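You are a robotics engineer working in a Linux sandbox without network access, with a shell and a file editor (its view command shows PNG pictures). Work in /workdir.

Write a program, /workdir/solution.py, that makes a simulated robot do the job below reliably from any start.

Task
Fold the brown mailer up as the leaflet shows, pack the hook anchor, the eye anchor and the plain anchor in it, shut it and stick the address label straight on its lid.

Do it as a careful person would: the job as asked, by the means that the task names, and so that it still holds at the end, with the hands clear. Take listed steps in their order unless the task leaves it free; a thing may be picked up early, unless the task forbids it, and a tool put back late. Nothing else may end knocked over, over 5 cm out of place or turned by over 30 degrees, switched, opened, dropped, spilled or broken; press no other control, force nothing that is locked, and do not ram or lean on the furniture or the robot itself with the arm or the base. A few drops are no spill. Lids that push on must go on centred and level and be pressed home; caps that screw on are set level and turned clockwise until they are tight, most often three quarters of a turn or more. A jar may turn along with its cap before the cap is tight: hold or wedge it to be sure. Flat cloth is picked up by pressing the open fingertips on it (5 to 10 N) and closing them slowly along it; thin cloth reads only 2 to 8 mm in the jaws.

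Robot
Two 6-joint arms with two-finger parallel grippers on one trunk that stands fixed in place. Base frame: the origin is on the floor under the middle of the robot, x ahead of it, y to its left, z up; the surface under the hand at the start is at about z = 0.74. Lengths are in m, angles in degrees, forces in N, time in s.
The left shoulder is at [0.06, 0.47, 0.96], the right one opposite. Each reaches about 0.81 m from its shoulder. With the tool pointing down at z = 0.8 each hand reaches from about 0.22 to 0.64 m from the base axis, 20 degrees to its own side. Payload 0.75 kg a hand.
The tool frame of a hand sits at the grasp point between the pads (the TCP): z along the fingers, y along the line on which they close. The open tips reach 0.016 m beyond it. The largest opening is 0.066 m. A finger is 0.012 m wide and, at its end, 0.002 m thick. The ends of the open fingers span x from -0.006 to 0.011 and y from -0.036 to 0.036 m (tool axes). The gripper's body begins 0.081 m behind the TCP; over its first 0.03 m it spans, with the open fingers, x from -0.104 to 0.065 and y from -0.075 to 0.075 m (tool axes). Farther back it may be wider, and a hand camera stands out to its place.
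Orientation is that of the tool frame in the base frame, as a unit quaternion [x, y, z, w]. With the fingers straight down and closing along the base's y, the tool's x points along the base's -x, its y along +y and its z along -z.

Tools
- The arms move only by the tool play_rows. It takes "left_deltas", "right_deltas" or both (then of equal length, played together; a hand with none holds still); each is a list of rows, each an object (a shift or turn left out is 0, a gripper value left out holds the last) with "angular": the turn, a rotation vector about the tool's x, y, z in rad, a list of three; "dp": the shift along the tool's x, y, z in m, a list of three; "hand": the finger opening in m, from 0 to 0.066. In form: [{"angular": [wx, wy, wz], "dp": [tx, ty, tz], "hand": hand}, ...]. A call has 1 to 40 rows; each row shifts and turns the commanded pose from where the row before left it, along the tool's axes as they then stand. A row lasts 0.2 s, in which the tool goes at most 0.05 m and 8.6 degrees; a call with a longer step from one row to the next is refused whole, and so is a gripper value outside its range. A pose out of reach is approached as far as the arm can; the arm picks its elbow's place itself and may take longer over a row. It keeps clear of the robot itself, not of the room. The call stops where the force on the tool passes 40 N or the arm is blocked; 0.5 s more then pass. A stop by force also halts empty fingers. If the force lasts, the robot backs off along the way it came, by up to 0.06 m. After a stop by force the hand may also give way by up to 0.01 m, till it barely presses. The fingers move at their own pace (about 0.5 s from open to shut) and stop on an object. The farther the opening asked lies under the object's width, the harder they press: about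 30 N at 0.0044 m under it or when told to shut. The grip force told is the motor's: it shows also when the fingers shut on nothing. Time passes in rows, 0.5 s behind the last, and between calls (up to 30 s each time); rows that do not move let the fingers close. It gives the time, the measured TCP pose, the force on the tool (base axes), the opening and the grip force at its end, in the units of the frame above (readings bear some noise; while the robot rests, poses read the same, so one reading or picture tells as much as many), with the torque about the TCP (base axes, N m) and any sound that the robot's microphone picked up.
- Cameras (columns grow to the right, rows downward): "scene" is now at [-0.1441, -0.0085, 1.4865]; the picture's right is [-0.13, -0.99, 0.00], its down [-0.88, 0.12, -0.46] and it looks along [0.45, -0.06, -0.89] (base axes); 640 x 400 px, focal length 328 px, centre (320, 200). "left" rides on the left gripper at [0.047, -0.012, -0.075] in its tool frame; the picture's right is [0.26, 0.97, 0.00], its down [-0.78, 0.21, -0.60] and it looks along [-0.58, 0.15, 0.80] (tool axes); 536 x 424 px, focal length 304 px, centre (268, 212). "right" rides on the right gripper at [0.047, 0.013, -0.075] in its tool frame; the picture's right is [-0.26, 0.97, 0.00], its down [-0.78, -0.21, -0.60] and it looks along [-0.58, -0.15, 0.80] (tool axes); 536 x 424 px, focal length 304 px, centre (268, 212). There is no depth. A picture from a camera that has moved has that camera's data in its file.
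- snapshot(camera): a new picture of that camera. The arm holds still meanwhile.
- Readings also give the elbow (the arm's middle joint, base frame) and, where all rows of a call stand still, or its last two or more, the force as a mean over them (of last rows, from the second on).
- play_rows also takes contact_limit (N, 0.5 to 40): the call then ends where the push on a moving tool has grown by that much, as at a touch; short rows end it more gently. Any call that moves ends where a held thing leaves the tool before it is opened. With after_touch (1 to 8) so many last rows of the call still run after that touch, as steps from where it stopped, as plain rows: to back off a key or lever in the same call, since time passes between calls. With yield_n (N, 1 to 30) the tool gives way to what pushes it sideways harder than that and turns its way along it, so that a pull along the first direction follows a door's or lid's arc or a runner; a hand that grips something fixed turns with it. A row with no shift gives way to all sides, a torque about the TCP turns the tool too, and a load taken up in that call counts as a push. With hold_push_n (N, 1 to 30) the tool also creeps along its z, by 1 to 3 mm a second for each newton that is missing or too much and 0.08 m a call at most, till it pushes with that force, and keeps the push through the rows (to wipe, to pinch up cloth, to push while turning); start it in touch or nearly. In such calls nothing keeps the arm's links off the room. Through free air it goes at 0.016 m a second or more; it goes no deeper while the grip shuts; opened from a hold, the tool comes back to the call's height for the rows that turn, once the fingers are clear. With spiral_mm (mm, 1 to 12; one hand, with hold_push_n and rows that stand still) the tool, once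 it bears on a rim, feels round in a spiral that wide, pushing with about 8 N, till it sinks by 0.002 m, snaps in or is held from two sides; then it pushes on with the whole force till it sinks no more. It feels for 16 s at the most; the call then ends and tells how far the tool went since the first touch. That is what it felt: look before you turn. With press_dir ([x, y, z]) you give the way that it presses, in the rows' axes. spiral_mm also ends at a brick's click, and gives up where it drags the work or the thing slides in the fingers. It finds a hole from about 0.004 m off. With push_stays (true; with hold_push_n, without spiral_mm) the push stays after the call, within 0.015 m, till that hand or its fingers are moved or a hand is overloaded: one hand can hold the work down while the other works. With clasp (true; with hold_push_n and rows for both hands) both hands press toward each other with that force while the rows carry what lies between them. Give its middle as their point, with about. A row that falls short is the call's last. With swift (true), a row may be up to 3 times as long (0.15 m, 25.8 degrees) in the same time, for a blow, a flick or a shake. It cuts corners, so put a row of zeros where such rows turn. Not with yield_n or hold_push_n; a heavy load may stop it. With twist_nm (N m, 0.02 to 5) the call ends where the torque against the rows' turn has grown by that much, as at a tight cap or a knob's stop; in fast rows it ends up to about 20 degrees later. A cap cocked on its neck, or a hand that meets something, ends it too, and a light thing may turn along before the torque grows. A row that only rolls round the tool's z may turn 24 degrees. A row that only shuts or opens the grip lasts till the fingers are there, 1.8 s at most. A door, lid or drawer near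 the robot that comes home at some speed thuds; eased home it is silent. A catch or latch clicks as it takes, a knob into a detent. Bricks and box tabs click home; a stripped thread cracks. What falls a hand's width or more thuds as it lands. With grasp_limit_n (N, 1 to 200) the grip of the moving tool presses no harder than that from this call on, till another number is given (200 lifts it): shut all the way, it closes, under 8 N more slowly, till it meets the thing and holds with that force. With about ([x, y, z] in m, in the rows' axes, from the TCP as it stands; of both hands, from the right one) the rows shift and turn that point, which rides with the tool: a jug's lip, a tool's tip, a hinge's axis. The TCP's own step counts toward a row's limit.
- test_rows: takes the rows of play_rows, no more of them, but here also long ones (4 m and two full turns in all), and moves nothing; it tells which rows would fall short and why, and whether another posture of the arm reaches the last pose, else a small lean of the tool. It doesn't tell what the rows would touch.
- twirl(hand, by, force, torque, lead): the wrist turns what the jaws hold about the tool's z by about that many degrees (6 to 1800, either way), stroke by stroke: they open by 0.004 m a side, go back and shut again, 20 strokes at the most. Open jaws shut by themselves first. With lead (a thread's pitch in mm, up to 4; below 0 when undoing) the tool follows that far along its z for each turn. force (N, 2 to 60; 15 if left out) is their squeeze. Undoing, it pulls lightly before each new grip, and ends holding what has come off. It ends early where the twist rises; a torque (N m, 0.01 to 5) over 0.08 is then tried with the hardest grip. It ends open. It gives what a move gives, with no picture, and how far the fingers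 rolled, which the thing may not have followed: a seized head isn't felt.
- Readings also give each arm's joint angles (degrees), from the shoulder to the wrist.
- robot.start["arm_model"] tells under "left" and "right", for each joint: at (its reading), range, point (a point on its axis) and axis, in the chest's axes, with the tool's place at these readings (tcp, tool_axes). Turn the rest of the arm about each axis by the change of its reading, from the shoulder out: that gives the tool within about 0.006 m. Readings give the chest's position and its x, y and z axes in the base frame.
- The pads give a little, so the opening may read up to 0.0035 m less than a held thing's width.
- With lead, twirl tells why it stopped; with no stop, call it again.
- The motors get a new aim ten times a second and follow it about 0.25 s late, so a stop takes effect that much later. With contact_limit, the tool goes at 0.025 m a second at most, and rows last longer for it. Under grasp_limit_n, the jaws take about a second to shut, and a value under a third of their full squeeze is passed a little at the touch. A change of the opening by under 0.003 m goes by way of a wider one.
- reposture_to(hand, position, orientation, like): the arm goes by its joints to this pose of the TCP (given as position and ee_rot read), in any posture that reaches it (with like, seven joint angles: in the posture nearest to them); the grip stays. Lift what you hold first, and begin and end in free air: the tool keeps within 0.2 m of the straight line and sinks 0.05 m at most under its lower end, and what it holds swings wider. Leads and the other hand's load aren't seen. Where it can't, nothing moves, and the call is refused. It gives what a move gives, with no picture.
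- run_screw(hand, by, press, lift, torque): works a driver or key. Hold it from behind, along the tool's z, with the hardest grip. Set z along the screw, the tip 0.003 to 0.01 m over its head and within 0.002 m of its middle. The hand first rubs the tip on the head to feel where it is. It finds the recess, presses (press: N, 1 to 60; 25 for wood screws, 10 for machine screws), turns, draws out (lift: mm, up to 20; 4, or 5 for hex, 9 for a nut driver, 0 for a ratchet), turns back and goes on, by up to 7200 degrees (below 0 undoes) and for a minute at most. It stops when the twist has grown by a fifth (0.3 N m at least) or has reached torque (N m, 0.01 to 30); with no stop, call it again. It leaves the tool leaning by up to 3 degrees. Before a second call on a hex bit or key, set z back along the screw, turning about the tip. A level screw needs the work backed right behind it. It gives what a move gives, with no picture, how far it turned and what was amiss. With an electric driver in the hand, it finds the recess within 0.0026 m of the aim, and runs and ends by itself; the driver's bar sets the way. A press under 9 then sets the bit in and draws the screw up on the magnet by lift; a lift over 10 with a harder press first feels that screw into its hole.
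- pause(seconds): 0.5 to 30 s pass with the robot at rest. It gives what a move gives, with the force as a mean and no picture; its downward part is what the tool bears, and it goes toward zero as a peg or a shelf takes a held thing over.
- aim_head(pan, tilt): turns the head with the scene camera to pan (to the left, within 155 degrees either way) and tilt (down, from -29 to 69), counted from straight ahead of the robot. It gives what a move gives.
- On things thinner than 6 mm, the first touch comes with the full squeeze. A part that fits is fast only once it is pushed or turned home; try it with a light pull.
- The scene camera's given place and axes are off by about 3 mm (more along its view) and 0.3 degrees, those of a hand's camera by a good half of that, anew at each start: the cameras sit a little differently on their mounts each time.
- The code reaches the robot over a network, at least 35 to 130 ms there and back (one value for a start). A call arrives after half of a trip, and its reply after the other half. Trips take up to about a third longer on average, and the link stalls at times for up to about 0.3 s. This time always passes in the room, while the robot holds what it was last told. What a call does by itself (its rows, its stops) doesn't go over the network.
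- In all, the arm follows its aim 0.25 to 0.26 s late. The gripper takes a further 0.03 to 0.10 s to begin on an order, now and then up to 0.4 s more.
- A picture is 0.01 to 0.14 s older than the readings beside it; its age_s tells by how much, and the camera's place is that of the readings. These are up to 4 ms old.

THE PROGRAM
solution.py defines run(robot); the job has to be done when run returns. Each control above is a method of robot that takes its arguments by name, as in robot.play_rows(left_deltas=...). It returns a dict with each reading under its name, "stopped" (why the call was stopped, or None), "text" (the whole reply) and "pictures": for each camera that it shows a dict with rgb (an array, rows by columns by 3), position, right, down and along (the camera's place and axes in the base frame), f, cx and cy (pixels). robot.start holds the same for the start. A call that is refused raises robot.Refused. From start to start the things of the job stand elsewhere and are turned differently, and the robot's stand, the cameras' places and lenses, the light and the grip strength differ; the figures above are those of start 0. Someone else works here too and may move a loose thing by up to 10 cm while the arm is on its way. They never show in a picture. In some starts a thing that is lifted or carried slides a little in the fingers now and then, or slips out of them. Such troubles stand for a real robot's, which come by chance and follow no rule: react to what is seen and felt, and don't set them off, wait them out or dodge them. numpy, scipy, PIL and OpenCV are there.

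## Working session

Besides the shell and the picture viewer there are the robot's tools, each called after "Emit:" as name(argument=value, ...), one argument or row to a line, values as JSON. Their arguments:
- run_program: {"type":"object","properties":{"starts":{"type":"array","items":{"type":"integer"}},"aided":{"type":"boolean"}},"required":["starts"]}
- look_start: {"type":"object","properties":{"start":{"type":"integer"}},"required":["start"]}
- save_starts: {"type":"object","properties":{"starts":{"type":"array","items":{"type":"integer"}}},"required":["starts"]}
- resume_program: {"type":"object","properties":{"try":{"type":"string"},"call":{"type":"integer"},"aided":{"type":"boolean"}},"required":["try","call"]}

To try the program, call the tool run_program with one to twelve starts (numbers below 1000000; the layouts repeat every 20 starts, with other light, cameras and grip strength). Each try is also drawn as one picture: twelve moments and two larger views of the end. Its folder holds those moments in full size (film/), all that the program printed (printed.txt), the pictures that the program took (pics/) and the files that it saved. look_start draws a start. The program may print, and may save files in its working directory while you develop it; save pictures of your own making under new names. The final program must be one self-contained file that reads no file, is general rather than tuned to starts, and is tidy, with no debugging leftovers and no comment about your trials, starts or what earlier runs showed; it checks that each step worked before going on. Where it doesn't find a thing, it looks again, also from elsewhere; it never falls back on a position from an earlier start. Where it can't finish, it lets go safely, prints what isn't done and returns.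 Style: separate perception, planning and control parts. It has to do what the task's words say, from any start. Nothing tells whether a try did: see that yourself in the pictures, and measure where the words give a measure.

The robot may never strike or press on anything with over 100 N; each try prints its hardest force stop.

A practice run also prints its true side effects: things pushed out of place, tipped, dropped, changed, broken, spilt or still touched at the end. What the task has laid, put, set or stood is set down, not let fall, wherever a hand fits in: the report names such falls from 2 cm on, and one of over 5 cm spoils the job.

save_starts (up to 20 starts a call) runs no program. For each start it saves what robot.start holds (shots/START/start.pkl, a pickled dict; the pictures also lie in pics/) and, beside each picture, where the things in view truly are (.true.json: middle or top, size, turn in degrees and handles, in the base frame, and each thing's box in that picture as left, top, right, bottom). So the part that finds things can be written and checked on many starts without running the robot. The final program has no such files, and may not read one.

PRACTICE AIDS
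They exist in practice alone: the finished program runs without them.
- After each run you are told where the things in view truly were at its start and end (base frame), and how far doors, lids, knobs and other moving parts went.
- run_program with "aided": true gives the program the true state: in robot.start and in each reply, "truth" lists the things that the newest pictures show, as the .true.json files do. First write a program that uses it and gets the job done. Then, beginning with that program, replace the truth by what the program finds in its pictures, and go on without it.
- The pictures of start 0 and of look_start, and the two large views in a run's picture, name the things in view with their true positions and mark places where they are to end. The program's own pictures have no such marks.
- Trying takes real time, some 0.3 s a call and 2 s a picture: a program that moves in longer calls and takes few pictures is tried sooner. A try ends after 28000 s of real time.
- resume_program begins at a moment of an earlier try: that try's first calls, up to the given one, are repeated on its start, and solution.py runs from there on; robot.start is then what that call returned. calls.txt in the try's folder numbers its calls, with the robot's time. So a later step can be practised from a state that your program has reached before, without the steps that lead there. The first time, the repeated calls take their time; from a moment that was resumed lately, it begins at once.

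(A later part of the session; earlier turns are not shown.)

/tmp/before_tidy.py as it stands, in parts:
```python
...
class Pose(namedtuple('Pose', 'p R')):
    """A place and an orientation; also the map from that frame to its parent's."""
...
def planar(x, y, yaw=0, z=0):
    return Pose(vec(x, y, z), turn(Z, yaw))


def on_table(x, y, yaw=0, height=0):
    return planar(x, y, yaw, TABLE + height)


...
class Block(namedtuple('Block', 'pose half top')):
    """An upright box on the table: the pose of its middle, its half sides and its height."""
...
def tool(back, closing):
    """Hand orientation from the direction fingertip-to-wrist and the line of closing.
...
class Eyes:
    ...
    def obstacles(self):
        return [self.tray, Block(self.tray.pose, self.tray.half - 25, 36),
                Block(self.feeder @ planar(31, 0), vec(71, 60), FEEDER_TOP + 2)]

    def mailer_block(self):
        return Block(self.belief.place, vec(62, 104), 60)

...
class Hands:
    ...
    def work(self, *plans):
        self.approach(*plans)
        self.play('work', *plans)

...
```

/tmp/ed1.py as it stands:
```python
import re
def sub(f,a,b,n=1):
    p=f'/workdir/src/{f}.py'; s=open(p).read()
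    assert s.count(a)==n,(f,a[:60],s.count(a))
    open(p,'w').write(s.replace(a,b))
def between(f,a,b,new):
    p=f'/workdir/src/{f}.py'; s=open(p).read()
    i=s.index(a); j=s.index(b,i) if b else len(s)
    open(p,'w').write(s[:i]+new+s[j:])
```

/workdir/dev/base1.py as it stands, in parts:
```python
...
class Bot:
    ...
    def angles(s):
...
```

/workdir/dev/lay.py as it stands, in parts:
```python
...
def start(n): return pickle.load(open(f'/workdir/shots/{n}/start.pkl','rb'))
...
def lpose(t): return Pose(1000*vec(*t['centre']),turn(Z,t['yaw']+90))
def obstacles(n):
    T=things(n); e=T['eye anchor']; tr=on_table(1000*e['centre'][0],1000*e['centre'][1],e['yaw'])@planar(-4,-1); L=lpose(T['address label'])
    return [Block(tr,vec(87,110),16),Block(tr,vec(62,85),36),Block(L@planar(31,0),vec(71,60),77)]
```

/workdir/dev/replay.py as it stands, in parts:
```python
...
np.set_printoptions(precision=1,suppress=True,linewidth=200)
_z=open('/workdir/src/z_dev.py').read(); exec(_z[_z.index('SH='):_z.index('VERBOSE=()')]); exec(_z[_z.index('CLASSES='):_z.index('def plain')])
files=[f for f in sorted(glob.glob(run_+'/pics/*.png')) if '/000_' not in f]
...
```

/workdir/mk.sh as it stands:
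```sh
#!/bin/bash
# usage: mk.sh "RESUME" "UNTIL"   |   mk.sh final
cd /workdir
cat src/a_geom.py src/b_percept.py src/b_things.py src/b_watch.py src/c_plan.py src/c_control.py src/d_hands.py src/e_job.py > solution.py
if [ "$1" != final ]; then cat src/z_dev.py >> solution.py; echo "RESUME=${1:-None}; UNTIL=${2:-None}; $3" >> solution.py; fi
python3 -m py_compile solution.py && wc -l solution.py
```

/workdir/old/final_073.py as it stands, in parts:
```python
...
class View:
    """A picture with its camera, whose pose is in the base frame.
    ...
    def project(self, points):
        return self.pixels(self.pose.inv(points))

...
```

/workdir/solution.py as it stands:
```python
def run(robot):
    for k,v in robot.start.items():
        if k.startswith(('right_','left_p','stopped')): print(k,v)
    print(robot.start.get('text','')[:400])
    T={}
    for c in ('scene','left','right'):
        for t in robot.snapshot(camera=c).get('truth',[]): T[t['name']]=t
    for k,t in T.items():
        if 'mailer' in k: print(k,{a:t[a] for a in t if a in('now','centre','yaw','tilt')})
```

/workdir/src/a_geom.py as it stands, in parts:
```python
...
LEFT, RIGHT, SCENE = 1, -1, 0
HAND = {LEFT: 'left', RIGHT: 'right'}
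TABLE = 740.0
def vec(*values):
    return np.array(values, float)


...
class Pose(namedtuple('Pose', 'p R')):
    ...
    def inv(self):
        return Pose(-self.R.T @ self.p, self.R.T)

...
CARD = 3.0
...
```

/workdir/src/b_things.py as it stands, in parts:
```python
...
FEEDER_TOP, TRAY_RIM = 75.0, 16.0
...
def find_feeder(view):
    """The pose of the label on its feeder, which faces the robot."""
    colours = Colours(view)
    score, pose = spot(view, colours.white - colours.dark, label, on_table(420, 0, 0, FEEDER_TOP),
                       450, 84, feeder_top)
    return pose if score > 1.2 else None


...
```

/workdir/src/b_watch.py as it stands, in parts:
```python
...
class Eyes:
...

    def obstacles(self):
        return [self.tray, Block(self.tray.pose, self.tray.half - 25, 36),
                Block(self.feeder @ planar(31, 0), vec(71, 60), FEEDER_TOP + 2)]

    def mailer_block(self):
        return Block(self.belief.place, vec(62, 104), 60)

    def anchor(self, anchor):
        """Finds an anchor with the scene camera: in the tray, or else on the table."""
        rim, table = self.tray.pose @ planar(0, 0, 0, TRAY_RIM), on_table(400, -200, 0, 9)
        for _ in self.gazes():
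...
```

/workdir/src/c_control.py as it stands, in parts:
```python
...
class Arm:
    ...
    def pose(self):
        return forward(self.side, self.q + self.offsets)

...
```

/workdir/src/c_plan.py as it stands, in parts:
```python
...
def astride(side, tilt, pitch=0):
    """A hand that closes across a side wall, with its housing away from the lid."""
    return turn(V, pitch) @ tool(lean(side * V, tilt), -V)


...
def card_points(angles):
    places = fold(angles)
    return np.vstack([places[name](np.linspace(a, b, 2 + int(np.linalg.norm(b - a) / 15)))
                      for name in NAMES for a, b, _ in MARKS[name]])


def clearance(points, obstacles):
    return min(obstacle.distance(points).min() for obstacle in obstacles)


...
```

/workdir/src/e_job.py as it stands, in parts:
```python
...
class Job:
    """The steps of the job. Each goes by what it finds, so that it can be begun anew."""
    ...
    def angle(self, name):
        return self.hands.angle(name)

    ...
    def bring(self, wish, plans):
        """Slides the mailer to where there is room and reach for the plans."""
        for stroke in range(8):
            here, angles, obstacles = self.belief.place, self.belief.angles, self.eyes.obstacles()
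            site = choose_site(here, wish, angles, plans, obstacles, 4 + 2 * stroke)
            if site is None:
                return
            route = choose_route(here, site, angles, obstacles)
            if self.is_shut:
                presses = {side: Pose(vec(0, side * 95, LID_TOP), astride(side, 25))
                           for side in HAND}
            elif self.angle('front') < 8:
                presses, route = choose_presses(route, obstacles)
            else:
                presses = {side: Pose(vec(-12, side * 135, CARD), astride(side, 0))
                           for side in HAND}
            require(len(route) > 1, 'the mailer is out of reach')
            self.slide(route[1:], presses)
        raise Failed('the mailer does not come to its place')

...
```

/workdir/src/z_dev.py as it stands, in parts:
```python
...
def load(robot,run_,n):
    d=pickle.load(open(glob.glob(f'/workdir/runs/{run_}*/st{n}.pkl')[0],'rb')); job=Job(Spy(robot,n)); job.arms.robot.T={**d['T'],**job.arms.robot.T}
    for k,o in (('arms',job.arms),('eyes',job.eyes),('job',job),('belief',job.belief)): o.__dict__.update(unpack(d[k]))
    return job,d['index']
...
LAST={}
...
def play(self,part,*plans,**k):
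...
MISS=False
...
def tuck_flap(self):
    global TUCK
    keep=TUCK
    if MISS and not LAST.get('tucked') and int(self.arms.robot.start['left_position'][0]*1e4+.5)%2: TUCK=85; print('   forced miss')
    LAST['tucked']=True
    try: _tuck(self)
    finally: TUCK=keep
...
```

```bash
cd /workdir; cp old/final_073.py solution.py; grep -n "class Block" -A16 src/a_geom.py; cat src/b_things.py | sed -n 1,75p; cat > /tmp/fd.py <<'E'
import glob,json,sys
exec(open('/workdir/solution.py').read())
def view(f): return View({**json.load(open(f[:-3]+'json')),'rgb':cv2.imread(f)[...,::-1]},None)
out=[]
for run in ('073_start504','073_start500','073_start503','073_start507'):
    f=sorted(glob.glob(f'/workdir/runs/{run}/pics/*_scene.png'))[1]; v=view(f); fd=find_feeder(v); print(run,fd.p,fd.yaw)
    im=cv2.resize(cv2.imread(f),None,fx=5,fy=5,interpolation=cv2.INTER_CUBIC)
    for z,col in ((0,(0,255,0)),(-75,(0,0,255))):
        pts=np.array([v.project(fd(vec(x,y,z))) for x,y in ((-40,-60),(102,-60),(102,60),(-40,60))])
        cv2.polylines(im,[np.int32(pts*5+2)],True,col,1)
        for x in (-20,0,20):
            pts=np.array([v.project(fd(vec(x,y,z))) for y in (-70,-55)]); cv2.polylines(im,[np.int32(pts*5+2)],False,col,1)
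    c=np.int32(v.project(fd(vec(30,0,-30)))*5); out.append(im[c[1]-220:c[1]+220,c[0]-220:c[0]+220])
cv2.imwrite('/tmp/m.png',np.hstack(out))
E
python3 /tmp/fd.py
```

```text
135:class Block(namedtuple('Block', 'pose half top')):
136-    """An upright box on the table: the pose of its middle, its half sides and its height."""
137-
138-    def distance(self, points):
139-        aside = (np.abs(self.pose.inv(points)[..., :2]) - self.half).max(-1)
140-        return np.maximum(aside, points[..., 2] - TABLE - self.top)
141-
142-
143-def tool(back, closing):
144-    """Hand orientation from the direction fingertip-to-wrist and the line of closing.
145-
146-    The hand's camera lies on the side back x closing, its bulky housing opposite."""
147-    z = -unit(back)
148-    y = unit(closing - z * (closing @ z))
149-    return np.column_stack([np.cross(y, z), y, z])
150-
151-


# ======================================================================================
# Perception: the tray, the anchors and the label
# ======================================================================================

class Colours:
    """How much each pixel looks like one material or another, with the wood as reference."""

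    def __init__(self, view):
        warmth, green, light = view.against_wood()
        not_blue = 1 - ramp(-warmth, 1.1, 1.3)
        neutral = ramp(-warmth, 0.15, 0.35) * not_blue
        self.orange = ramp(warmth, 0.25, 0.45) * ramp(-green, 0.02, 0.07)
        self.brass = ramp(green, -0.09, 0.1) * ramp(warmth, -0.3, -0.1) * ramp(light, -1.8, -1.4)
        tinge = 0.25 * cv2.GaussianBlur(self.orange, (0, 0), 3)     # on thin things in the tray
        self.silver = ramp(tinge - warmth, 0.15, 0.35) * not_blue * ramp(light, -0.85, -0.55)
        glare = ramp(view.rgb[..., 2], 215, 245)
        self.white = np.maximum(neutral * ramp(light, -0.15, 0.15), glare)
        self.dark = neutral * ramp(-light, 0.05, 0.25)


def block(x, y, x0, x1, half):
    return (x > x0) & (x < x1) & (np.abs(y) < half)


def bolt(x, y):
    """An anchor without ring, about the point where it is gripped; its head lies along x."""
    return block(x, y, -GRIP, 34, 7) | block(x, y, 34, 45, 10) | block(x, y, 45, 55, 5)


def ringed_bolt(x, y):
    return bolt(x, y) | (np.abs(np.hypot(x - 72, y) - 14.5) < 4)


def label(x, y):
    """The label about its middle; its free end on the feeder lies along -x."""
    return block(x, y, -40, 40, 27.5)


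def feeder_top(x, y):
    return block(x, y, -16, 102, 60)


# `contrast` is how clearly an anchor's metal shows, `lead` how far its grip lies ahead of
# where its shape seems to be, and `cradled` how it lies in the tray, from the rim's level.
Anchor = namedtuple('Anchor', 'name metal contrast shape lead length cradled')
TIP_UP = Pose(3.5 * Z, turn(V, 8))
ANCHORS = (Anchor('hook', 'brass', 0.5, ringed_bolt, 3, 116, TIP_UP),
           Anchor('eye', 'silver', 1, ringed_bolt, 0, 116, TIP_UP),
           Anchor('plain', 'silver', 1, bolt, 0, 80, WORLD))
GRIP = 26.0                 # from an anchor's tip to its grip, between the cradle's posts
ANCHOR_WIDTH = 11, 14.3     # what the jaws read on an anchor; with a post they read more
ANCHOR_THINNEST = 6         # what they read at least while they still hold any part of it
FEEDER_TOP, TRAY_RIM = 75.0, 16.0


def pattern(shape, step, ground=None):
    """Weights on a grid: 1 in all on a shape, -1 in all on its ground or else around it."""
    cells = np.arange(-round(120 / step), round(120 / step) + 1) * step
    x, y = np.meshgrid(cells, cells, indexing='ij')
    on = shape(x, y)
    distance = ndimage.distance_transform_edt(~on) * step
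    off = ground(x, y) & ~on if ground else (distance > 0) & (distance < 7)
    weights = on / on.sum() - off / off.sum()
    rows, columns = (np.flatnonzero(weights.any(axis)) for axis in (1, 0))
    return (weights[rows[0]:rows[-1] + 1, columns[0]:columns[-1] + 1].astype(np.float32),
            cells[[rows[0], columns[0]]])


def match(view, evidence, weights, around, reach, turns, step):
    """The best fit of a pattern in the plane of `around`, and its score."""
    weights, corner = weights
    slack, best = int(reach / step), (-np.inf, around)
    cells = [corner[k] + step * np.arange(-slack, weights.shape[k] + slack) for k in (0, 1)]
073_start504 [402.77886664 278.28002308 815.        ] 2.2500000000000004
073_start500 [512.05086975 257.7642971  815.        ] 6.75
073_start503 [381.   287.25 815.  ] 0.0
073_start507 [486.52320691 296.77930752 815.        ] -32.25
```

View /tmp/m.png

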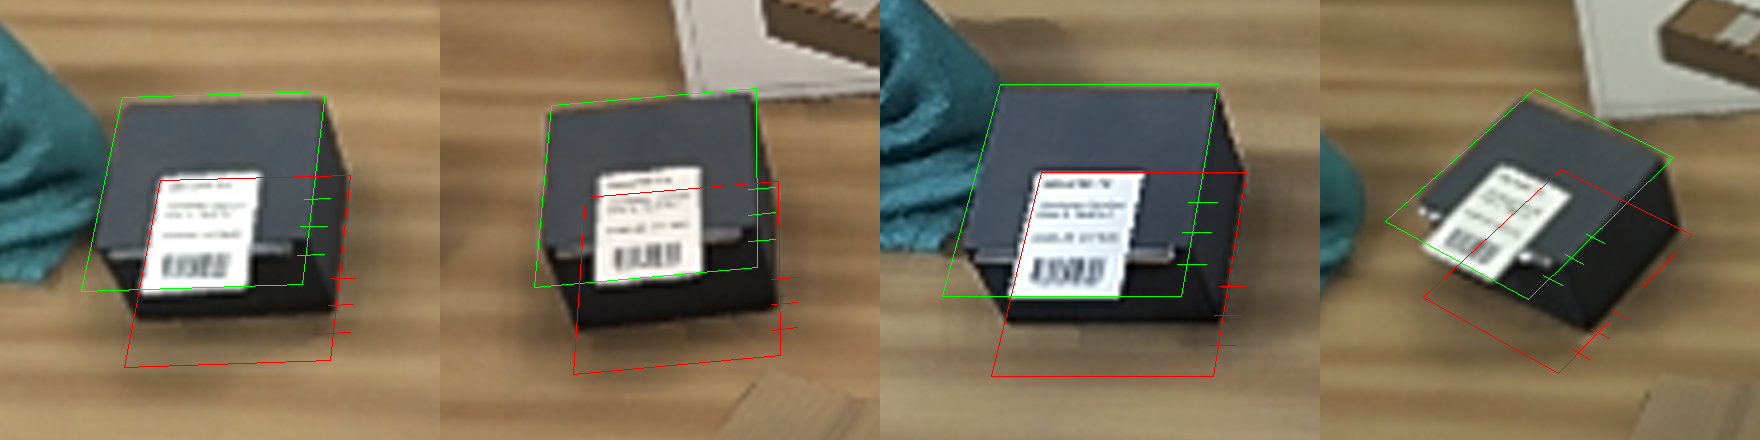

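```bash
cd /workdir; cat > /tmp/e.py <<'E'
exec(open('/tmp/ed1.py').read())
between('a_geom',"class Block(","def tool(",'''class Block(namedtuple('Block', 'pose half top bottom', defaults=(-np.inf,))):
    """An upright box: the pose of its middle, its half sides and its heights over the table."""

    def distance(self, points):
        aside = (np.abs(self.pose.inv(points)[..., :2]) - self.half).max(-1)
        height = points[..., 2] - TABLE
        return np.max([aside, height - self.top, self.bottom - height], axis=0)


''')
between('b_watch',"    def obstacles(","    def mailer_block(",'''    def obstacles(self):
        """The tray, what lies in it, the feeder and the label that juts out from it.

        Card may pass under the label once the walls and the lid no longer have to rise."""
        headroom = FEEDER_TOP - 20 if self.belief.angles['back'] > 60 else -np.inf
        return [self.tray, Block(self.tray.pose, self.tray.half - 25, 36),
                Block(self.feeder @ planar(47, 0), vec(55, 60), FEEDER_TOP + 2),
                Block(self.feeder, vec(40, 60), FEEDER_TOP + 2, headroom)]

''')
sub('e_job','''                presses = {side: Pose(vec(-12, side * 135, CARD), astride(side, 0))
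                           for side in HAND}
''','''                is_flat = self.angle(('outer', RIGHT)) < 12
                spots = {LEFT: 135, RIGHT: -135} if is_flat else {LEFT: 185, RIGHT: -20}
                presses = {side: Pose(vec(-12, v, CARD), astride(side, 0))
                           for side, v in spots.items()}
''')
s=open('/workdir/src/z_dev.py').read()
s=s.replace("if MISS and not LAST.get('tucked')","if MISS=='tuck' and not LAST.get('tucked')")
s+='''_lock2=Job.lock_side
def lock_side2(self,side,roll):
    if MISS=='roll' and not LAST.get(('missed',side)):
        LAST['missed',side]=True; LAST['shove']=True; cut=int(self.arms.robot.start['left_position'][0]*1e4+.5)%3*3
        print('   forced miss',cut); self.hands.play('work',roll._replace(work=roll.work[:len(roll.work)-cut-(cut>0)])); self.hands.play('leave',roll._replace(leave=roll.leave[cut>3:])); return
    _lock2(self,side,roll)
Job.lock_side=lock_side2
_site=choose_site
def choose_site(here,wish,angles,plans,obst,tol):
    r=_site(here,wish,angles,plans,obst,tol)
    if LAST.pop('shove',0) and r is None: r=on_table(here.p[0]+10,here.p[1]-25,here.yaw-5)
    print('   site',r and (r.p[:2].round(),round(r.yaw)),'room %.0f'%clearance(here(card_points(angles)),obst)); return r
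'''
open('/workdir/src/z_dev.py','w').write(s)
E
python3 /tmp/e.py; grep -n "Block" src/[a-e]*.py; ./mk.sh None "'seat the sides'" "MISS='roll'; SPLIT={}"; sed -n 75,133p src/b_things.py
```

```text
src/a_geom.py:135:class Block(namedtuple('Block', 'pose half top bottom', defaults=(-np.inf,))):
src/a_geom.py:166:MOUNTING_PLATE = Block(on_table(0, 0), vec(180, 700), 90)
src/b_things.py:105:    return Block(on_table(*middle, yaw), vec(*size) / 2, TRAY_RIM)
src/b_watch.py:83:        return [self.tray, Block(self.tray.pose, self.tray.half - 25, 36),
src/b_watch.py:84:                Block(self.feeder @ planar(47, 0), vec(55, 60), FEEDER_TOP + 2),
src/b_watch.py:85:                Block(self.feeder, vec(40, 60), FEEDER_TOP + 2, headroom)]
src/b_watch.py:88:        return Block(self.belief.place, vec(62, 104), 60)
src/e_job.py:337:        others = [Block(place @ other.pose, *other[1:]) for other in self.packed]
src/e_job.py:344:            self.packed.append(Block(place.inv @ middle, vec(anchor.length / 2, 6), 30))
2819 solution.py
    cells = [corner[k] + step * np.arange(-slack, weights.shape[k] + slack) for k in (0, 1)]
    grid = np.stack(np.meshgrid(*cells, [0], indexing='ij'), -1)[:, :, 0]
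    for angle in turns:
        frame = around @ planar(0, 0, angle)
        image = view.sample(evidence, view.project(frame(grid)), 0)
        _, score, _, (j, i) = cv2.minMaxLoc(cv2.matchTemplate(image, weights, cv2.TM_CCORR))
        if score > best[0]:
            best = score, Pose(frame(step * vec(i - slack, j - slack, 0)), frame.R)
    return best


def spot(view, evidence, shape, around, reach, spin, ground=None):
    """Finds a flat shape within `reach` mm and `spin` degrees of a pose: (score, pose)."""
    _, rough = match(view, evidence, pattern(shape, 3, ground), around, reach,
                     np.arange(-spin, spin + 1, 6), 3)
    return match(view, evidence, pattern(shape, 0.75, ground), rough, 5,
                 np.arange(-6, 6.1, 0.75), 0.75)


def find_tray(view):
    """The block that the tray takes up."""
    orange = cv2.morphologyEx((Colours(view).orange > 0.5).astype(np.uint8), cv2.MORPH_CLOSE,
                              np.ones((5, 5)))
    outlines, _ = cv2.findContours(orange, cv2.RETR_EXTERNAL, cv2.CHAIN_APPROX_SIMPLE)
    if not outlines:
        return None
    corners = view.cast(max(outlines, key=cv2.contourArea)[:, 0], TABLE + 12)[:, :2]
    middle, size, yaw = cv2.minAreaRect(corners.astype(np.float32))
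    if min(size) < 140 or max(size) > 280:
        return None
    return Block(on_table(*middle, yaw), vec(*size) / 2, TRAY_RIM)


def find_feeder(view):
    """The pose of the label on its feeder, which faces the robot."""
    colours = Colours(view)
    score, pose = spot(view, colours.white - colours.dark, label, on_table(420, 0, 0, FEEDER_TOP),
                       450, 84, feeder_top)
    return pose if score > 1.2 else None


def find_anchor(view, anchor, around, reach, shun=()):
    """How sure an anchor is, and its pose: on the level of `around`, not in a shunned block."""
    evidence = getattr(Colours(view), anchor.metal)
    width = int(42 * view.f / np.linalg.norm(around.p - view.pose.p))
    evidence = cv2.morphologyEx(evidence, cv2.MORPH_TOPHAT, np.ones((width, width)))
    points = view.plane(around.p[2])
    searched = np.linalg.norm(points - around.p, axis=2) < reach + 92
    for place in shun:
        searched &= place.distance(points) > 0
    score, pose = spot(view, evidence * searched, anchor.shape, around, reach, 180)
    _, pose = spot(view, evidence, bolt, pose, 3, 6)
    return score / anchor.contrast, pose @ planar(anchor.lead, 0)


def find_label(view, plane, reach, spin):
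    """The label's pose in the plane of a pose, and near it; None if it is not there."""
    score, pose = spot(view, Colours(view).white, label, plane, reach, spin)
    return pose if score > 0.45 else None
```

Emit:
run_program(
  starts=[524,523,520,527,532,535,538,529],
  aided=true,
)

```text
start 524: the program ran to its end; ended at 631 s after 254 calls; force stops 1, the hardest at 40 N; side effects: none; picture: runs/076_start524/film.png
truly, at the start (base frame, m): brown mailer middle [0.264, -0.036, 0.741], turned -83.0 degrees; hook anchor middle [0.346, -0.369, 0.755], turned -90.0 degrees; brown mailer inside top [0.268, -0.036, 0.743], turned -83.0 degrees; eye anchor middle [0.411, -0.369, 0.755], turned -90.0 degrees; plain anchor middle [0.477, -0.35, 0.756], turned -90.0 degrees; address label middle [0.406, 0.279, 0.815], turned -88.0 degrees; brown mailer back wall middle [0.349, -0.025, 0.741], turned to -0.0 degrees (shut 90.0, open 0.0); brown mailer left outer wall middle [0.248, 0.09, 0.741], turned to -0.0 degrees (shut 90.0, open 0.0); brown mailer left back ear middle [0.332, 0.093, 0.741], turned to 0.0 degrees (shut 90.0, open 0.0); brown mailer left wall top middle [0.244, 0.122, 0.741], turned to 0.0 degrees (shut 90.0, open 0.0); brown mailer lid middle [0.432, -0.015, 0.741], turned to -0.0 degrees (shut 90.0, open 0.0); brown mailer left lid wing middle [0.419, 0.093, 0.741], turned to 0.0 degrees (shut 90.0, open 0.0); brown mailer right back ear middle [0.363, -0.144, 0.741], turned to 0.0 degrees (shut 90.0, open 0.0); brown mailer left inner wall middle [0.24, 0.154, 0.741], turned to 0.0 degrees (shut 90.0, open 0.0); brown mailer right outer wall middle [0.28, -0.163, 0.741], turned to -0.0 degrees (shut 90.0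, open 0.0); brown mailer right wall top middle [0.284, -0.195, 0.741], turned to 0.0 degrees (shut 90.0, open 0.0)
truly, at the end (base frame, m): brown mailer middle [0.335, 0.048, 0.741], turned -85.0 degrees; hook anchor middle [0.346, -0.369, 0.755], turned -90.0 degrees; brown mailer inside top [0.339, 0.049, 0.743], turned -85.0 degrees; eye anchor middle [0.411, -0.369, 0.755], turned -90.0 degrees; plain anchor middle [0.477, -0.35, 0.756], turned -90.0 degrees; address label middle [0.406, 0.278, 0.815], turned -88.0 degrees; orange sample tray middle [0.41, -0.365, 0.748], turned -90.0 degrees; label feeder middle [0.449, 0.28, 0.777], turned -88.0 degrees; brown mailer left lid wing middle [0.395, 0.162, 0.855], turned to 0.2 degrees (shut 90.0, open 0.0); teal t-shirt middle [0.527, 0.469, 0.777]; brown mailer left inner wall middle [0.319, 0.239, 0.742], turned to 0.1 degrees (shut 90.0, open 0.0); blue shorts middle [0.532, -0.559, 0.772]; brown mailer left wall top middle [0.321, 0.208, 0.742], turned to -0.2 degrees (shut 90.0, open 0.0); brown mailer left back ear middle [0.385, 0.173, 0.769], turned to -0.6 degrees (shut 90.0, open 0.0); brown mailer left front ear middle [0.261, 0.162, 0.769], turned to -11.8 degrees (shut 90.0, open 0.0); brown mailer left outer wall middle [0.324, 0.175, 0.742], turned to 0.6 degrees (shut 90.0, open 0.0)
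truly, parts that move: brown mailer back wall turns from 90 (shut) to 0 (open) degrees: -0 at the start, -0.1 to 89.4 on the way, 83 at the end; brown mailer left outer wall turns from 90 (shut) to 0 (open) degrees: -0 at the start, -0 to 2.2 on the way, 0.6 at the end; brown mailer left back ear turns from 90 (shut) to 0 (open) degrees: 0 at the start, -11.2 to 0.3 on the way, -0.6 at the end; brown mailer left wall top turns from 90 (shut) to 0 (open) degrees: 0 at the start, -0.6 to 0.4 on the way, -0.2 at the end; brown mailer lid turns from 90 (shut) to 0 (open) degrees: -0 at the start, -0.2 to 1.8 on the way, 0.6 at the end; brown mailer left lid wing turns from 90 (shut) to 0 (open) degrees: 0 at the start, 0 to 0.3 on the way, 0.2 at the end; brown mailer right back ear turns from 90 (shut) to 0 (open) degrees: 0 at the start, -16 to 148.8 on the way, 87.2 at the end; brown mailer left inner wall turns from 90 (shut) to 0 (open) degrees: 0 at the start, 0 to 0.6 on the way, 0.1 at the end
-9,11) w9.2
243   work roll_side:2319 r(-13,-97,23) e(-5.5,-2.3,-9.7) F(-5,-9,17) w9.0
   clicks 0
247 right ok 0.73/147 err(-2.8,3.5,-1.4,0.4) at(335,48,5) Ro51 Ri66/67
Trying to roll the side on the right: the side did not lock.



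                                                                                                                                                                                                                                                                                                                                                                                                                                                                                                                                                                                                                                                                                                                                                                                                                                                                                                                                                                                                                                                                                                                                                                                                                                                                                                                                                                                                                                                                                                                                                                                                                                                                                                                                                                                                                                                                                                                                                                                                                                                                                                                                                                                                                                                                                        
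END 254 step 4/19 t=631 ['roll the side on the right x4 FAILED']

start 523: the program ran to its end; ended at 868 s after 317 calls; force stops 0; side effects: none; picture: runs/076_start523/film.png
truly, at the start (base frame, m): brown mailer middle [0.285, -0.124, 0.741], turned -71.0 degrees; hook anchor middle [0.452, -0.336, 0.755], turned -99.0 degrees; brown mailer inside top [0.289, -0.122, 0.743], turned -71.0 degrees; eye anchor middle [0.517, -0.345, 0.755], turned -99.0 degrees; plain anchor middle [0.585, -0.337, 0.756], turned -99.0 degrees; address label middle [0.383, 0.292, 0.815], turned -90.0 degrees; brown mailer right inner wall middle [0.348, -0.305, 0.741], turned to 0.0 degrees (shut 90.0, open 0.0); brown mailer right wall top middle [0.337, -0.275, 0.741], turned to 0.0 degrees (shut 90.0, open 0.0); brown mailer right outer wall middle [0.327, -0.244, 0.741], turned to -0.0 degrees (shut 90.0, open 0.0); brown mailer left back ear middle [0.325, 0.017, 0.741], turned to 0.0 degrees (shut 90.0, open 0.0); brown mailer left lid wing middle [0.41, 0.035, 0.741], turned to 0.0 degrees (shut 90.0, open 0.0); brown mailer right front ear middle [0.245, -0.264, 0.741], turned to -0.0 degrees (shut 90.0, open 0.0); brown mailer left outer wall middle [0.243, -0.003, 0.741], turned to -0.0 degrees (shut 90.0, open 0.0); brown mailer left wall top middle [0.232, 0.027, 0.741], turned to 0.0 degrees (shut 90.0, open 0.0); brown mailer right back ear middle [0.404, -0.209, 0.741], turned to 0.0 degrees (shut 90.0, open 0.0); brown mailer left inner wall middle [0.222, 0.057, 0.741], turned to 0.0 degrees (shut 90.0, open 0.0)
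truly, at the end (base frame, m): brown mailer middle [0.35, -0.092, 0.741], turned -95.0 degrees; hook anchor middle [0.452, -0.336, 0.755], turned -99.0 degrees; brown mailer inside top [0.354, -0.093, 0.743], turned -95.0 degrees; eye anchor middle [0.517, -0.345, 0.755], turned -99.0 degrees; plain anchor middle [0.585, -0.337, 0.756], turned -99.0 degrees; address label middle [0.383, 0.292, 0.815], turned -90.0 degrees; brown mailer right lid wing middle [0.404, -0.206, 0.855], turned to 1.2 degrees (shut 90.0, open 0.0); label feeder middle [0.426, 0.292, 0.777], turned -90.0 degrees; teal t-shirt middle [0.527, 0.469, 0.777]; brown mailer right wall top middle [0.342, -0.187, 0.8], turned to 79.4 degrees (shut 90.0, open 0.0); brown mailer right outer wall middle [0.341, -0.19, 0.771], turned to 89.6 degrees (shut 90.0, open 0.0); brown mailer right back ear middle [0.375, -0.19, 0.771], turned to 89.5 degrees (shut 90.0, open 0.0); brown mailer right inner wall middle [0.342, -0.183, 0.772], turned to 99.8 degrees (shut 90.0, open 0.0); orange sample tray middle [0.517, -0.342, 0.748], turned -99.0 degrees; brown mailer right front ear middle [0.308, -0.184, 0.771], turned to 89.5 degrees (shut 90.0, open 0.0); brown mailer tuck flap middle [0.419, -0.098, 0.934], turned to -0.0 degrees (shut 90.0, open 0.0)
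truly, parts that move: brown mailer right inner wall turns from 90 (shut) to 0 (open) degrees: 0 at the start, 0 to 110 on the way, 99.8 at the end; brown mailer right wall top turns from 90 (shut) to 0 (open) degrees: 0 at the start, 0 to 79.8 on the way, 79.4 at the end; brown mailer right outer wall turns from 90 (shut) to 0 (open) degrees: -0 at the start, -0.2 to 90.4 on the way, 89.6 at the end; brown mailer left back ear turns from 90 (shut) to 0 (open) degrees: 0 at the start, -18.4 to 152.8 on the way, 90 at the end; brown mailer left lid wing turns from 90 (shut) to 0 (open) degrees: 0 at the start, 0 to 0.7 on the way, 0.5 at the end; brown mailer right front ear turns from 90 (shut) to 0 (open) degrees: -0 at the start, -23.1 to 147.1 on the way, 89.5 at the end; brown mailer left outer wall turns from 90 (shut) to 0 (open) degrees: -0 at the start, -1.2 to 90.4 on the way, 90.4 at the end; brown mailer left wall top turns from 90 (shut) to 0 (open) degrees: 0 at the start, -0.4 to 79.9 on the way, 79.5 at the end
w9.1 box(0,2,1) tilt2
  !! 313  ['heard: click, click']
313   work roll_side:2319 l(-12,98,20) e(-4.0,3.1,-10.5) F(-9,12,5) w9.5
   clicks 2
316 left ok 0.79/143 err(-0.2,-1.8,-0.5,0.3) at(350,-92,-5) Lo88



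                                                                                                                                                                                                                                                                                                                                                                                                                                                                                                                                                                                                                                                                                                                                                                                                                                                                                                                                                                                                                                                                                                                                                                                                                                                                                                                                                                                                                                                                                                                                                                                                                                                                                                                                                                                                                                                                                                                                                                                                                                                                                                                                                                                                                                                                                        
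END 317 step 7/19 t=868 ['roll the side on the right x2', 'roll the side on the left x2']

start 520: the program ran to its end; ended at 703 s after 271 calls; force stops 0; side effects: none; picture: runs/076_start520/film.png
truly, at the start (base frame, m): brown mailer middle [0.329, 0.023, 0.741], turned -116.0 degrees; hook anchor middle [0.398, -0.319, 0.755], turned -89.0 degrees; brown mailer inside top [0.332, 0.021, 0.743], turned -116.0 degrees; eye anchor middle [0.463, -0.319, 0.755], turned -90.0 degrees; plain anchor middle [0.529, -0.3, 0.756], turned -90.0 degrees; address label middle [0.513, 0.257, 0.815], turned -82.0 degrees; orange sample tray middle [0.462, -0.315, 0.748], turned -90.0 degrees; brown mailer right lid wing middle [0.434, -0.149, 0.741], turned to 0.0 degrees (shut 90.0, open 0.0); brown mailer back wall middle [0.406, -0.015, 0.741], turned to -0.0 degrees (shut 90.0, open 0.0); brown mailer front wall middle [0.252, 0.06, 0.741], turned to 0.0 degrees (shut 90.0, open 0.0); brown mailer left outer wall middle [0.385, 0.137, 0.741], turned to -0.0 degrees (shut 90.0, open 0.0); blue shorts middle [0.582, -0.509, 0.772]; brown mailer left back ear middle [0.457, 0.093, 0.741], turned to 0.0 degrees (shut 90.0, open 0.0); brown mailer left front ear middle [0.306, 0.167, 0.741], turned to -0.0 degrees (shut 90.0, open 0.0); brown mailer left wall top middle [0.399, 0.166, 0.741], turned to 0.0 degrees (shut 90.0, open 0.0); brown mailer right back ear middle [0.352, -0.122, 0.741], turned to 0.0 degrees (shut 90.0, open 0.0)
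truly, at the end (base frame, m): brown mailer middle [0.342, -0.091, 0.741], turned -94.0 degrees; hook anchor middle [0.398, -0.319, 0.755], turned -89.0 degrees; brown mailer inside top [0.346, -0.091, 0.743], turned -94.0 degrees; eye anchor middle [0.463, -0.319, 0.755], turned -90.0 degrees; plain anchor middle [0.529, -0.3, 0.756], turned -90.0 degrees; address label middle [0.513, 0.257, 0.815], turned -82.0 degrees; brown mailer right lid wing middle [0.401, -0.203, 0.855], turned to 1.2 degrees (shut 90.0, open 0.0); brown mailer right wall top middle [0.336, -0.186, 0.8], turned to 81.4 degrees (shut 90.0, open 0.0); orange sample tray middle [0.462, -0.315, 0.748], turned -90.0 degrees; brown mailer right outer wall middle [0.336, -0.189, 0.771], turned to 89.5 degrees (shut 90.0, open 0.0); brown mailer right back ear middle [0.37, -0.188, 0.771], turned to 89.5 degrees (shut 90.0, open 0.0); brown mailer right inner wall middle [0.336, -0.182, 0.772], turned to 97.8 degrees (shut 90.0, open 0.0); brown mailer tuck flap middle [0.414, -0.095, 0.934], turned to -0.0 degrees (shut 90.0, open 0.0); brown mailer right front ear middle [0.303, -0.183, 0.771], turned to 89.5 degrees (shut 90.0, open 0.0); blue shorts middle [0.582, -0.509, 0.772]; teal t-shirt middle [0.577, 0.519, 0.777]
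truly, parts that move: brown mailer right lid wing turns from 90 (shut) to 0 (open) degrees: 0 at the start, 0 to 1.5 on the way, 1.2 at the end; brown mailer back wall turns from 90 (shut) to 0 (open) degrees: -0 at the start, -0.1 to 89.2 on the way, 84.9 at the end; brown mailer front wall turns from 90 (shut) to 0 (open) degrees: 0 at the start, 0 to 147.7 on the way, 86.6 at the end; brown mailer left outer wall turns from 90 (shut) to 0 (open) degrees: -0 at the start, -1.3 to 90.4 on the way, 90.4 at the end; brown mailer left back ear turns from 90 (shut) to 0 (open) degrees: 0 at the start, -21.2 to 151.4 on the way, 90 at the end; brown mailer left front ear turns from 90 (shut) to 0 (open) degrees: -0 at the start, -31.4 to 145.4 on the way, 89.5 at the end; brown mailer left wall top turns from 90 (shut) to 0 (open) degrees: 0 at the start, -0.2 to 92.7 on the way, 80.1 at the end; brown mailer right back ear turns from 90 (shut) to 0 (open) degrees: 0 at the start, -21.7 to 147.2 on the way, 89.5 at the end
.8 box(-4,1,1) tilt1
  !! 267  ['heard: click, click']
267   work roll_side:2319 l(-14,97,18) e(-6.1,1.6,-11.9) F(-10,14,2) w9.2
   clicks 2
270 left ok 0.68/152 err(3.9,-2.0,-0.7,-0.2) at(342,-91,-4) Lo88



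                                                                                                                                                                                                                                                                                                                                                                                                                                                                                                                                                                                                                                                                                                                                                                                                                                                                                                                                                                                                                                                                                                                                                                                                                                                                                                                                                                                                                                                                                                                                                                                                                                                                                                                                                                                                                                                                                                                                                                                                                                                                                                                                                                                                                                                                                        
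END 271 step 7/19 t=703 ['roll the side on the right x3', 'roll the side on the left x2']

start 527: the program ran to its end; ended at 759 s after 289 calls; force stops 0; side effects: none; picture: runs/076_start527/film.png
truly, at the start (base frame, m): brown mailer middle [0.323, -0.001, 0.741], turned -104.0 degrees; hook anchor middle [0.396, -0.319, 0.755], turned -90.0 degrees; brown mailer inside top [0.327, -0.002, 0.743], turned -104.0 degrees; eye anchor middle [0.461, -0.319, 0.755], turned -90.0 degrees; plain anchor middle [0.527, -0.3, 0.756], turned -90.0 degrees; address label middle [0.49, 0.299, 0.815], turned -118.0 degrees; orange sample tray middle [0.46, -0.315, 0.748], turned -90.0 degrees; brown mailer front wall middle [0.24, 0.019, 0.741], turned to 0.0 degrees (shut 90.0, open 0.0); brown mailer left front ear middle [0.269, 0.136, 0.741], turned to -0.0 degrees (shut 90.0, open 0.0); brown mailer left outer wall middle [0.353, 0.123, 0.741], turned to -0.0 degrees (shut 90.0, open 0.0); brown mailer right inner wall middle [0.277, -0.187, 0.741], turned to 0.0 degrees (shut 90.0, open 0.0); brown mailer left wall top middle [0.361, 0.155, 0.741], turned to 0.0 degrees (shut 90.0, open 0.0); brown mailer right back ear middle [0.376, -0.137, 0.741], turned to 0.0 degrees (shut 90.0, open 0.0); brown mailer right wall top middle [0.285, -0.156, 0.741], turned to 0.0 degrees (shut 90.0, open 0.0); brown mailer back wall middle [0.406, -0.021, 0.741], turned to -0.0 degrees (shut 90.0, open 0.0); brown mailer left inner wall middle [0.368, 0.185, 0.741], turned to 0.0 degrees (shut 90.0, open 0.0)
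truly, at the end (base frame, m): brown mailer middle [0.355, -0.092, 0.741], turned -93.0 degrees; hook anchor middle [0.396, -0.319, 0.755], turned -90.0 degrees; brown mailer inside top [0.359, -0.092, 0.743], turned -93.0 degrees; eye anchor middle [0.461, -0.319, 0.755], turned -90.0 degrees; plain anchor middle [0.527, -0.3, 0.756], turned -90.0 degrees; address label middle [0.49, 0.299, 0.815], turned -118.0 degrees; brown mailer right lid wing middle [0.411, -0.204, 0.855], turned to 0.4 degrees (shut 90.0, open 0.0); orange sample tray middle [0.46, -0.316, 0.748], turned -90.0 degrees; brown mailer right wall top middle [0.349, -0.187, 0.8], turned to 76.1 degrees (shut 90.0, open 0.0); brown mailer right outer wall middle [0.349, -0.19, 0.771], turned to 89.7 degrees (shut 90.0, open 0.0); label feeder middle [0.528, 0.279, 0.777], turned -118.0 degrees; brown mailer right inner wall middle [0.349, -0.183, 0.773], turned to 102.9 degrees (shut 90.0, open 0.0); brown mailer right front ear middle [0.315, -0.185, 0.771], turned to 89.5 degrees (shut 90.0, open 0.0); brown mailer right back ear middle [0.382, -0.189, 0.77], turned to 89.5 degrees (shut 90.0, open 0.0); brown mailer tuck flap middle [0.421, -0.096, 0.934], turned to 0.1 degrees (shut 90.0, open 0.0); teal t-shirt middle [0.577, 0.519, 0.777]
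truly, parts that move: brown mailer front wall turns from 90 (shut) to 0 (open) degrees: 0 at the start, 0 to 147 on the way, 85.4 at the end; brown mailer left front ear turns from 90 (shut) to 0 (open) degrees: -0 at the start, -28 to 150.1 on the way, 89.5 at the end; brown mailer left outer wall turns from 90 (shut) to 0 (open) degrees: -0 at the start, -4.4 to 90.4 on the way, 90.4 at the end; brown mailer right inner wall turns from 90 (shut) to 0 (open) degrees: 0 at the start, 0 to 110.5 on the way, 102.9 at the end; brown mailer left wall top turns from 90 (shut) to 0 (open) degrees: 0 at the start, -0.3 to 86.6 on the way, 80 at the end; brown mailer right back ear turns from 90 (shut) to 0 (open) degrees: 0 at the start, -25.5 to 152.2 on the way, 89.5 at the end; brown mailer right wall top turns from 90 (shut) to 0 (open) degrees: 0 at the start, -0.1 to 84.6 on the way, 76.1 at the end; brown mailer back wall turns from 90 (shut) to 0 (open) degrees: -0 at the start, -0.1 to 89.6 on the way, 87 at the end
  !! 285  ['heard: click, click']
285   work roll_side:2319 l(-15,96,22) e(-7.0,0.6,-8.4) F(-9,13,5) w9.2
   clicks 2
288 left ok 0.79/147 err(-7.0,0.7,0.3,-0.3) at(355,-92,-3) B87/87 Lo88 Rt82/76 Ri98/103



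                                                                                                                                                                                                                                                                                                                                                                                                                                                                                                                                                                                                                                                                                                                                                                                                                                                                                                                                                                                                                                                                                                                                                                                                                                                                                                                                                                                                                                                                                                                                                                                                                                                                                                                                                                                                                                                                                                                                                                                                                                                                                                                                                                                                                                                                                        
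END 289 step 7/19 t=759 ['roll the side on the right x2', 'roll the side on the left x2']

start 532: the program ran to its end; ended at 751 s after 287 calls; force stops 0; side effects: none; picture: runs/076_start532/film.png
truly, at the start (base frame, m): brown mailer middle [0.31, 0.018, 0.741], turned -84.0 degrees; hook anchor middle [0.396, -0.319, 0.755], turned -90.0 degrees; brown mailer inside top [0.314, 0.019, 0.743], turned -84.0 degrees; eye anchor middle [0.461, -0.319, 0.755], turned -90.0 degrees; plain anchor middle [0.527, -0.3, 0.756], turned -90.0 degrees; address label middle [0.512, 0.29, 0.815], turned -96.0 degrees; brown mailer right inner wall middle [0.331, -0.172, 0.741], turned to 0.0 degrees (shut 90.0, open 0.0); brown mailer right wall top middle [0.327, -0.141, 0.741], turned to 0.0 degrees (shut 90.0, open 0.0); brown mailer right outer wall middle [0.324, -0.108, 0.741], turned to -0.0 degrees (shut 90.0, open 0.0); brown mailer right back ear middle [0.407, -0.092, 0.741], turned to 0.0 degrees (shut 90.0, open 0.0); orange sample tray middle [0.46, -0.315, 0.748], turned -90.0 degrees; brown mailer right front ear middle [0.239, -0.11, 0.741], turned to -0.0 degrees (shut 90.0, open 0.0); brown mailer right lid wing middle [0.491, -0.071, 0.741], turned to 0.0 degrees (shut 90.0, open 0.0); brown mailer left outer wall middle [0.296, 0.145, 0.741], turned to -0.0 degrees (shut 90.0, open 0.0); brown mailer left front ear middle [0.213, 0.128, 0.741], turned to -0.0 degrees (shut 90.0, open 0.0); brown mailer back wall middle [0.395, 0.028, 0.741], turned to -0.0 degrees (shut 90.0, open 0.0)
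truly, at the end (base frame, m): brown mailer middle [0.352, -0.095, 0.741], turned -95.0 degrees; hook anchor middle [0.396, -0.322, 0.755], turned -89.0 degrees; brown mailer inside top [0.356, -0.095, 0.743], turned -95.0 degrees; eye anchor middle [0.461, -0.322, 0.755], turned -90.0 degrees; plain anchor middle [0.527, -0.302, 0.756], turned -89.0 degrees; address label middle [0.512, 0.29, 0.815], turned -96.0 degrees; brown mailer right lid wing middle [0.407, -0.208, 0.855], turned to 1.3 degrees (shut 90.0, open 0.0); brown mailer right wall top middle [0.345, -0.19, 0.8], turned to 80.2 degrees (shut 90.0, open 0.0); orange sample tray middle [0.461, -0.318, 0.748], turned -89.0 degrees; brown mailer right outer wall middle [0.344, -0.193, 0.771], turned to 89.6 degrees (shut 90.0, open 0.0); brown mailer right back ear middle [0.378, -0.193, 0.771], turned to 89.5 degrees (shut 90.0, open 0.0); brown mailer right inner wall middle [0.345, -0.186, 0.772], turned to 99.0 degrees (shut 90.0, open 0.0); brown mailer tuck flap middle [0.421, -0.101, 0.934], turned to 0.2 degrees (shut 90.0, open 0.0); brown mailer right front ear middle [0.311, -0.187, 0.771], turned to 89.5 degrees (shut 90.0, open 0.0); teal t-shirt middle [0.577, 0.519, 0.777]; label feeder middle [0.555, 0.286, 0.777], turned -96.0 degrees
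truly, parts that move: brown mailer right inner wall turns from 90 (shut) to 0 (open) degrees: 0 at the start, 0 to 110.5 on the way, 99 at the end; brown mailer right wall top turns from 90 (shut) to 0 (open) degrees: 0 at the start, -0.1 to 80.4 on the way, 80.2 at the end; brown mailer right outer wall turns from 90 (shut) to 0 (open) degrees: -0 at the start, -0.2 to 90.4 on the way, 89.6 at the end; brown mailer right back ear turns from 90 (shut) to 0 (open) degrees: 0 at the start, -22.4 to 151.2 on the way, 89.5 at the end; brown mailer right front ear turns from 90 (shut) to 0 (open) degrees: -0 at the start, -28 to 148.1 on the way, 89.5 at the end; brown mailer right lid wing turns from 90 (shut) to 0 (open) degrees: 0 at the start, 0 to 1.5 on the way, 1.3 at the end; brown mailer left outer wall turns from 90 (shut) to 0 (open) degrees: -0 at the start, -1.2 to 90.4 on the way, 90.4 at the end; brown mailer left front ear turns from 90 (shut) to 0 (open) degrees: -0 at the start, -30.8 to 149.5 on the way, 90 at the end
8.8 box(1,1,-0) tilt1
  !! 283  ['heard: click, click']
283   work roll_side:2319 l(-13,97,19) e(-5.2,2.5,-10.6) F(-12,18,4) w9.3
   clicks 2
286 left ok 0.64/151 err(-1.8,-1.1,0.4,0.5) at(352,-95,-5) Lo89



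                                                                                                                                                                                                                                                                                                                                                                                                                                                                                                                                                                                                                                                                                                                                                                                                                                                                                                                                                                                                                                                                                                                                                                                                                                                                                                                                                                                                                                                                                                                                                                                                                                                                                                                                                                                                                                                                                                                                                                                                                                                                                                                                                                                                                                                                                        
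END 287 step 7/19 t=751 ['roll the side on the right x2', 'roll the side on the left x2']

start 535: the program ran to its end; ended at 904 s after 352 calls; force stops 0; side effects: none; picture: runs/076_start535/film.png
truly, at the start (base frame, m): brown mailer middle [0.32, -0.047, 0.741], turned -75.0 degrees; hook anchor middle [0.382, -0.371, 0.755], turned -89.0 degrees; brown mailer inside top [0.323, -0.046, 0.743], turned -75.0 degrees; eye anchor middle [0.447, -0.37, 0.755], turned -89.0 degrees; plain anchor middle [0.513, -0.351, 0.756], turned -89.0 degrees; address label middle [0.394, 0.27, 0.815], turned -88.0 degrees; brown mailer left back ear middle [0.37, 0.09, 0.741], turned to 0.0 degrees (shut 90.0, open 0.0); brown mailer left outer wall middle [0.287, 0.076, 0.741], turned to -0.0 degrees (shut 90.0, open 0.0); brown mailer back wall middle [0.402, -0.025, 0.741], turned to -0.0 degrees (shut 90.0, open 0.0); brown mailer left wall top middle [0.278, 0.107, 0.741], turned to 0.0 degrees (shut 90.0, open 0.0); orange sample tray middle [0.447, -0.367, 0.748], turned -89.0 degrees; brown mailer left lid wing middle [0.456, 0.101, 0.741], turned to 0.0 degrees (shut 90.0, open 0.0); brown mailer left inner wall middle [0.27, 0.138, 0.741], turned to 0.0 degrees (shut 90.0, open 0.0); brown mailer lid middle [0.483, -0.004, 0.741], turned to -0.0 degrees (shut 90.0, open 0.0); brown mailer left front ear middle [0.207, 0.047, 0.741], turned to -0.0 degrees (shut 90.0, open 0.0); brown mailer front wall middle [0.237, -0.069, 0.741], turned to 0.0 degrees (shut 90.0, open 0.0)
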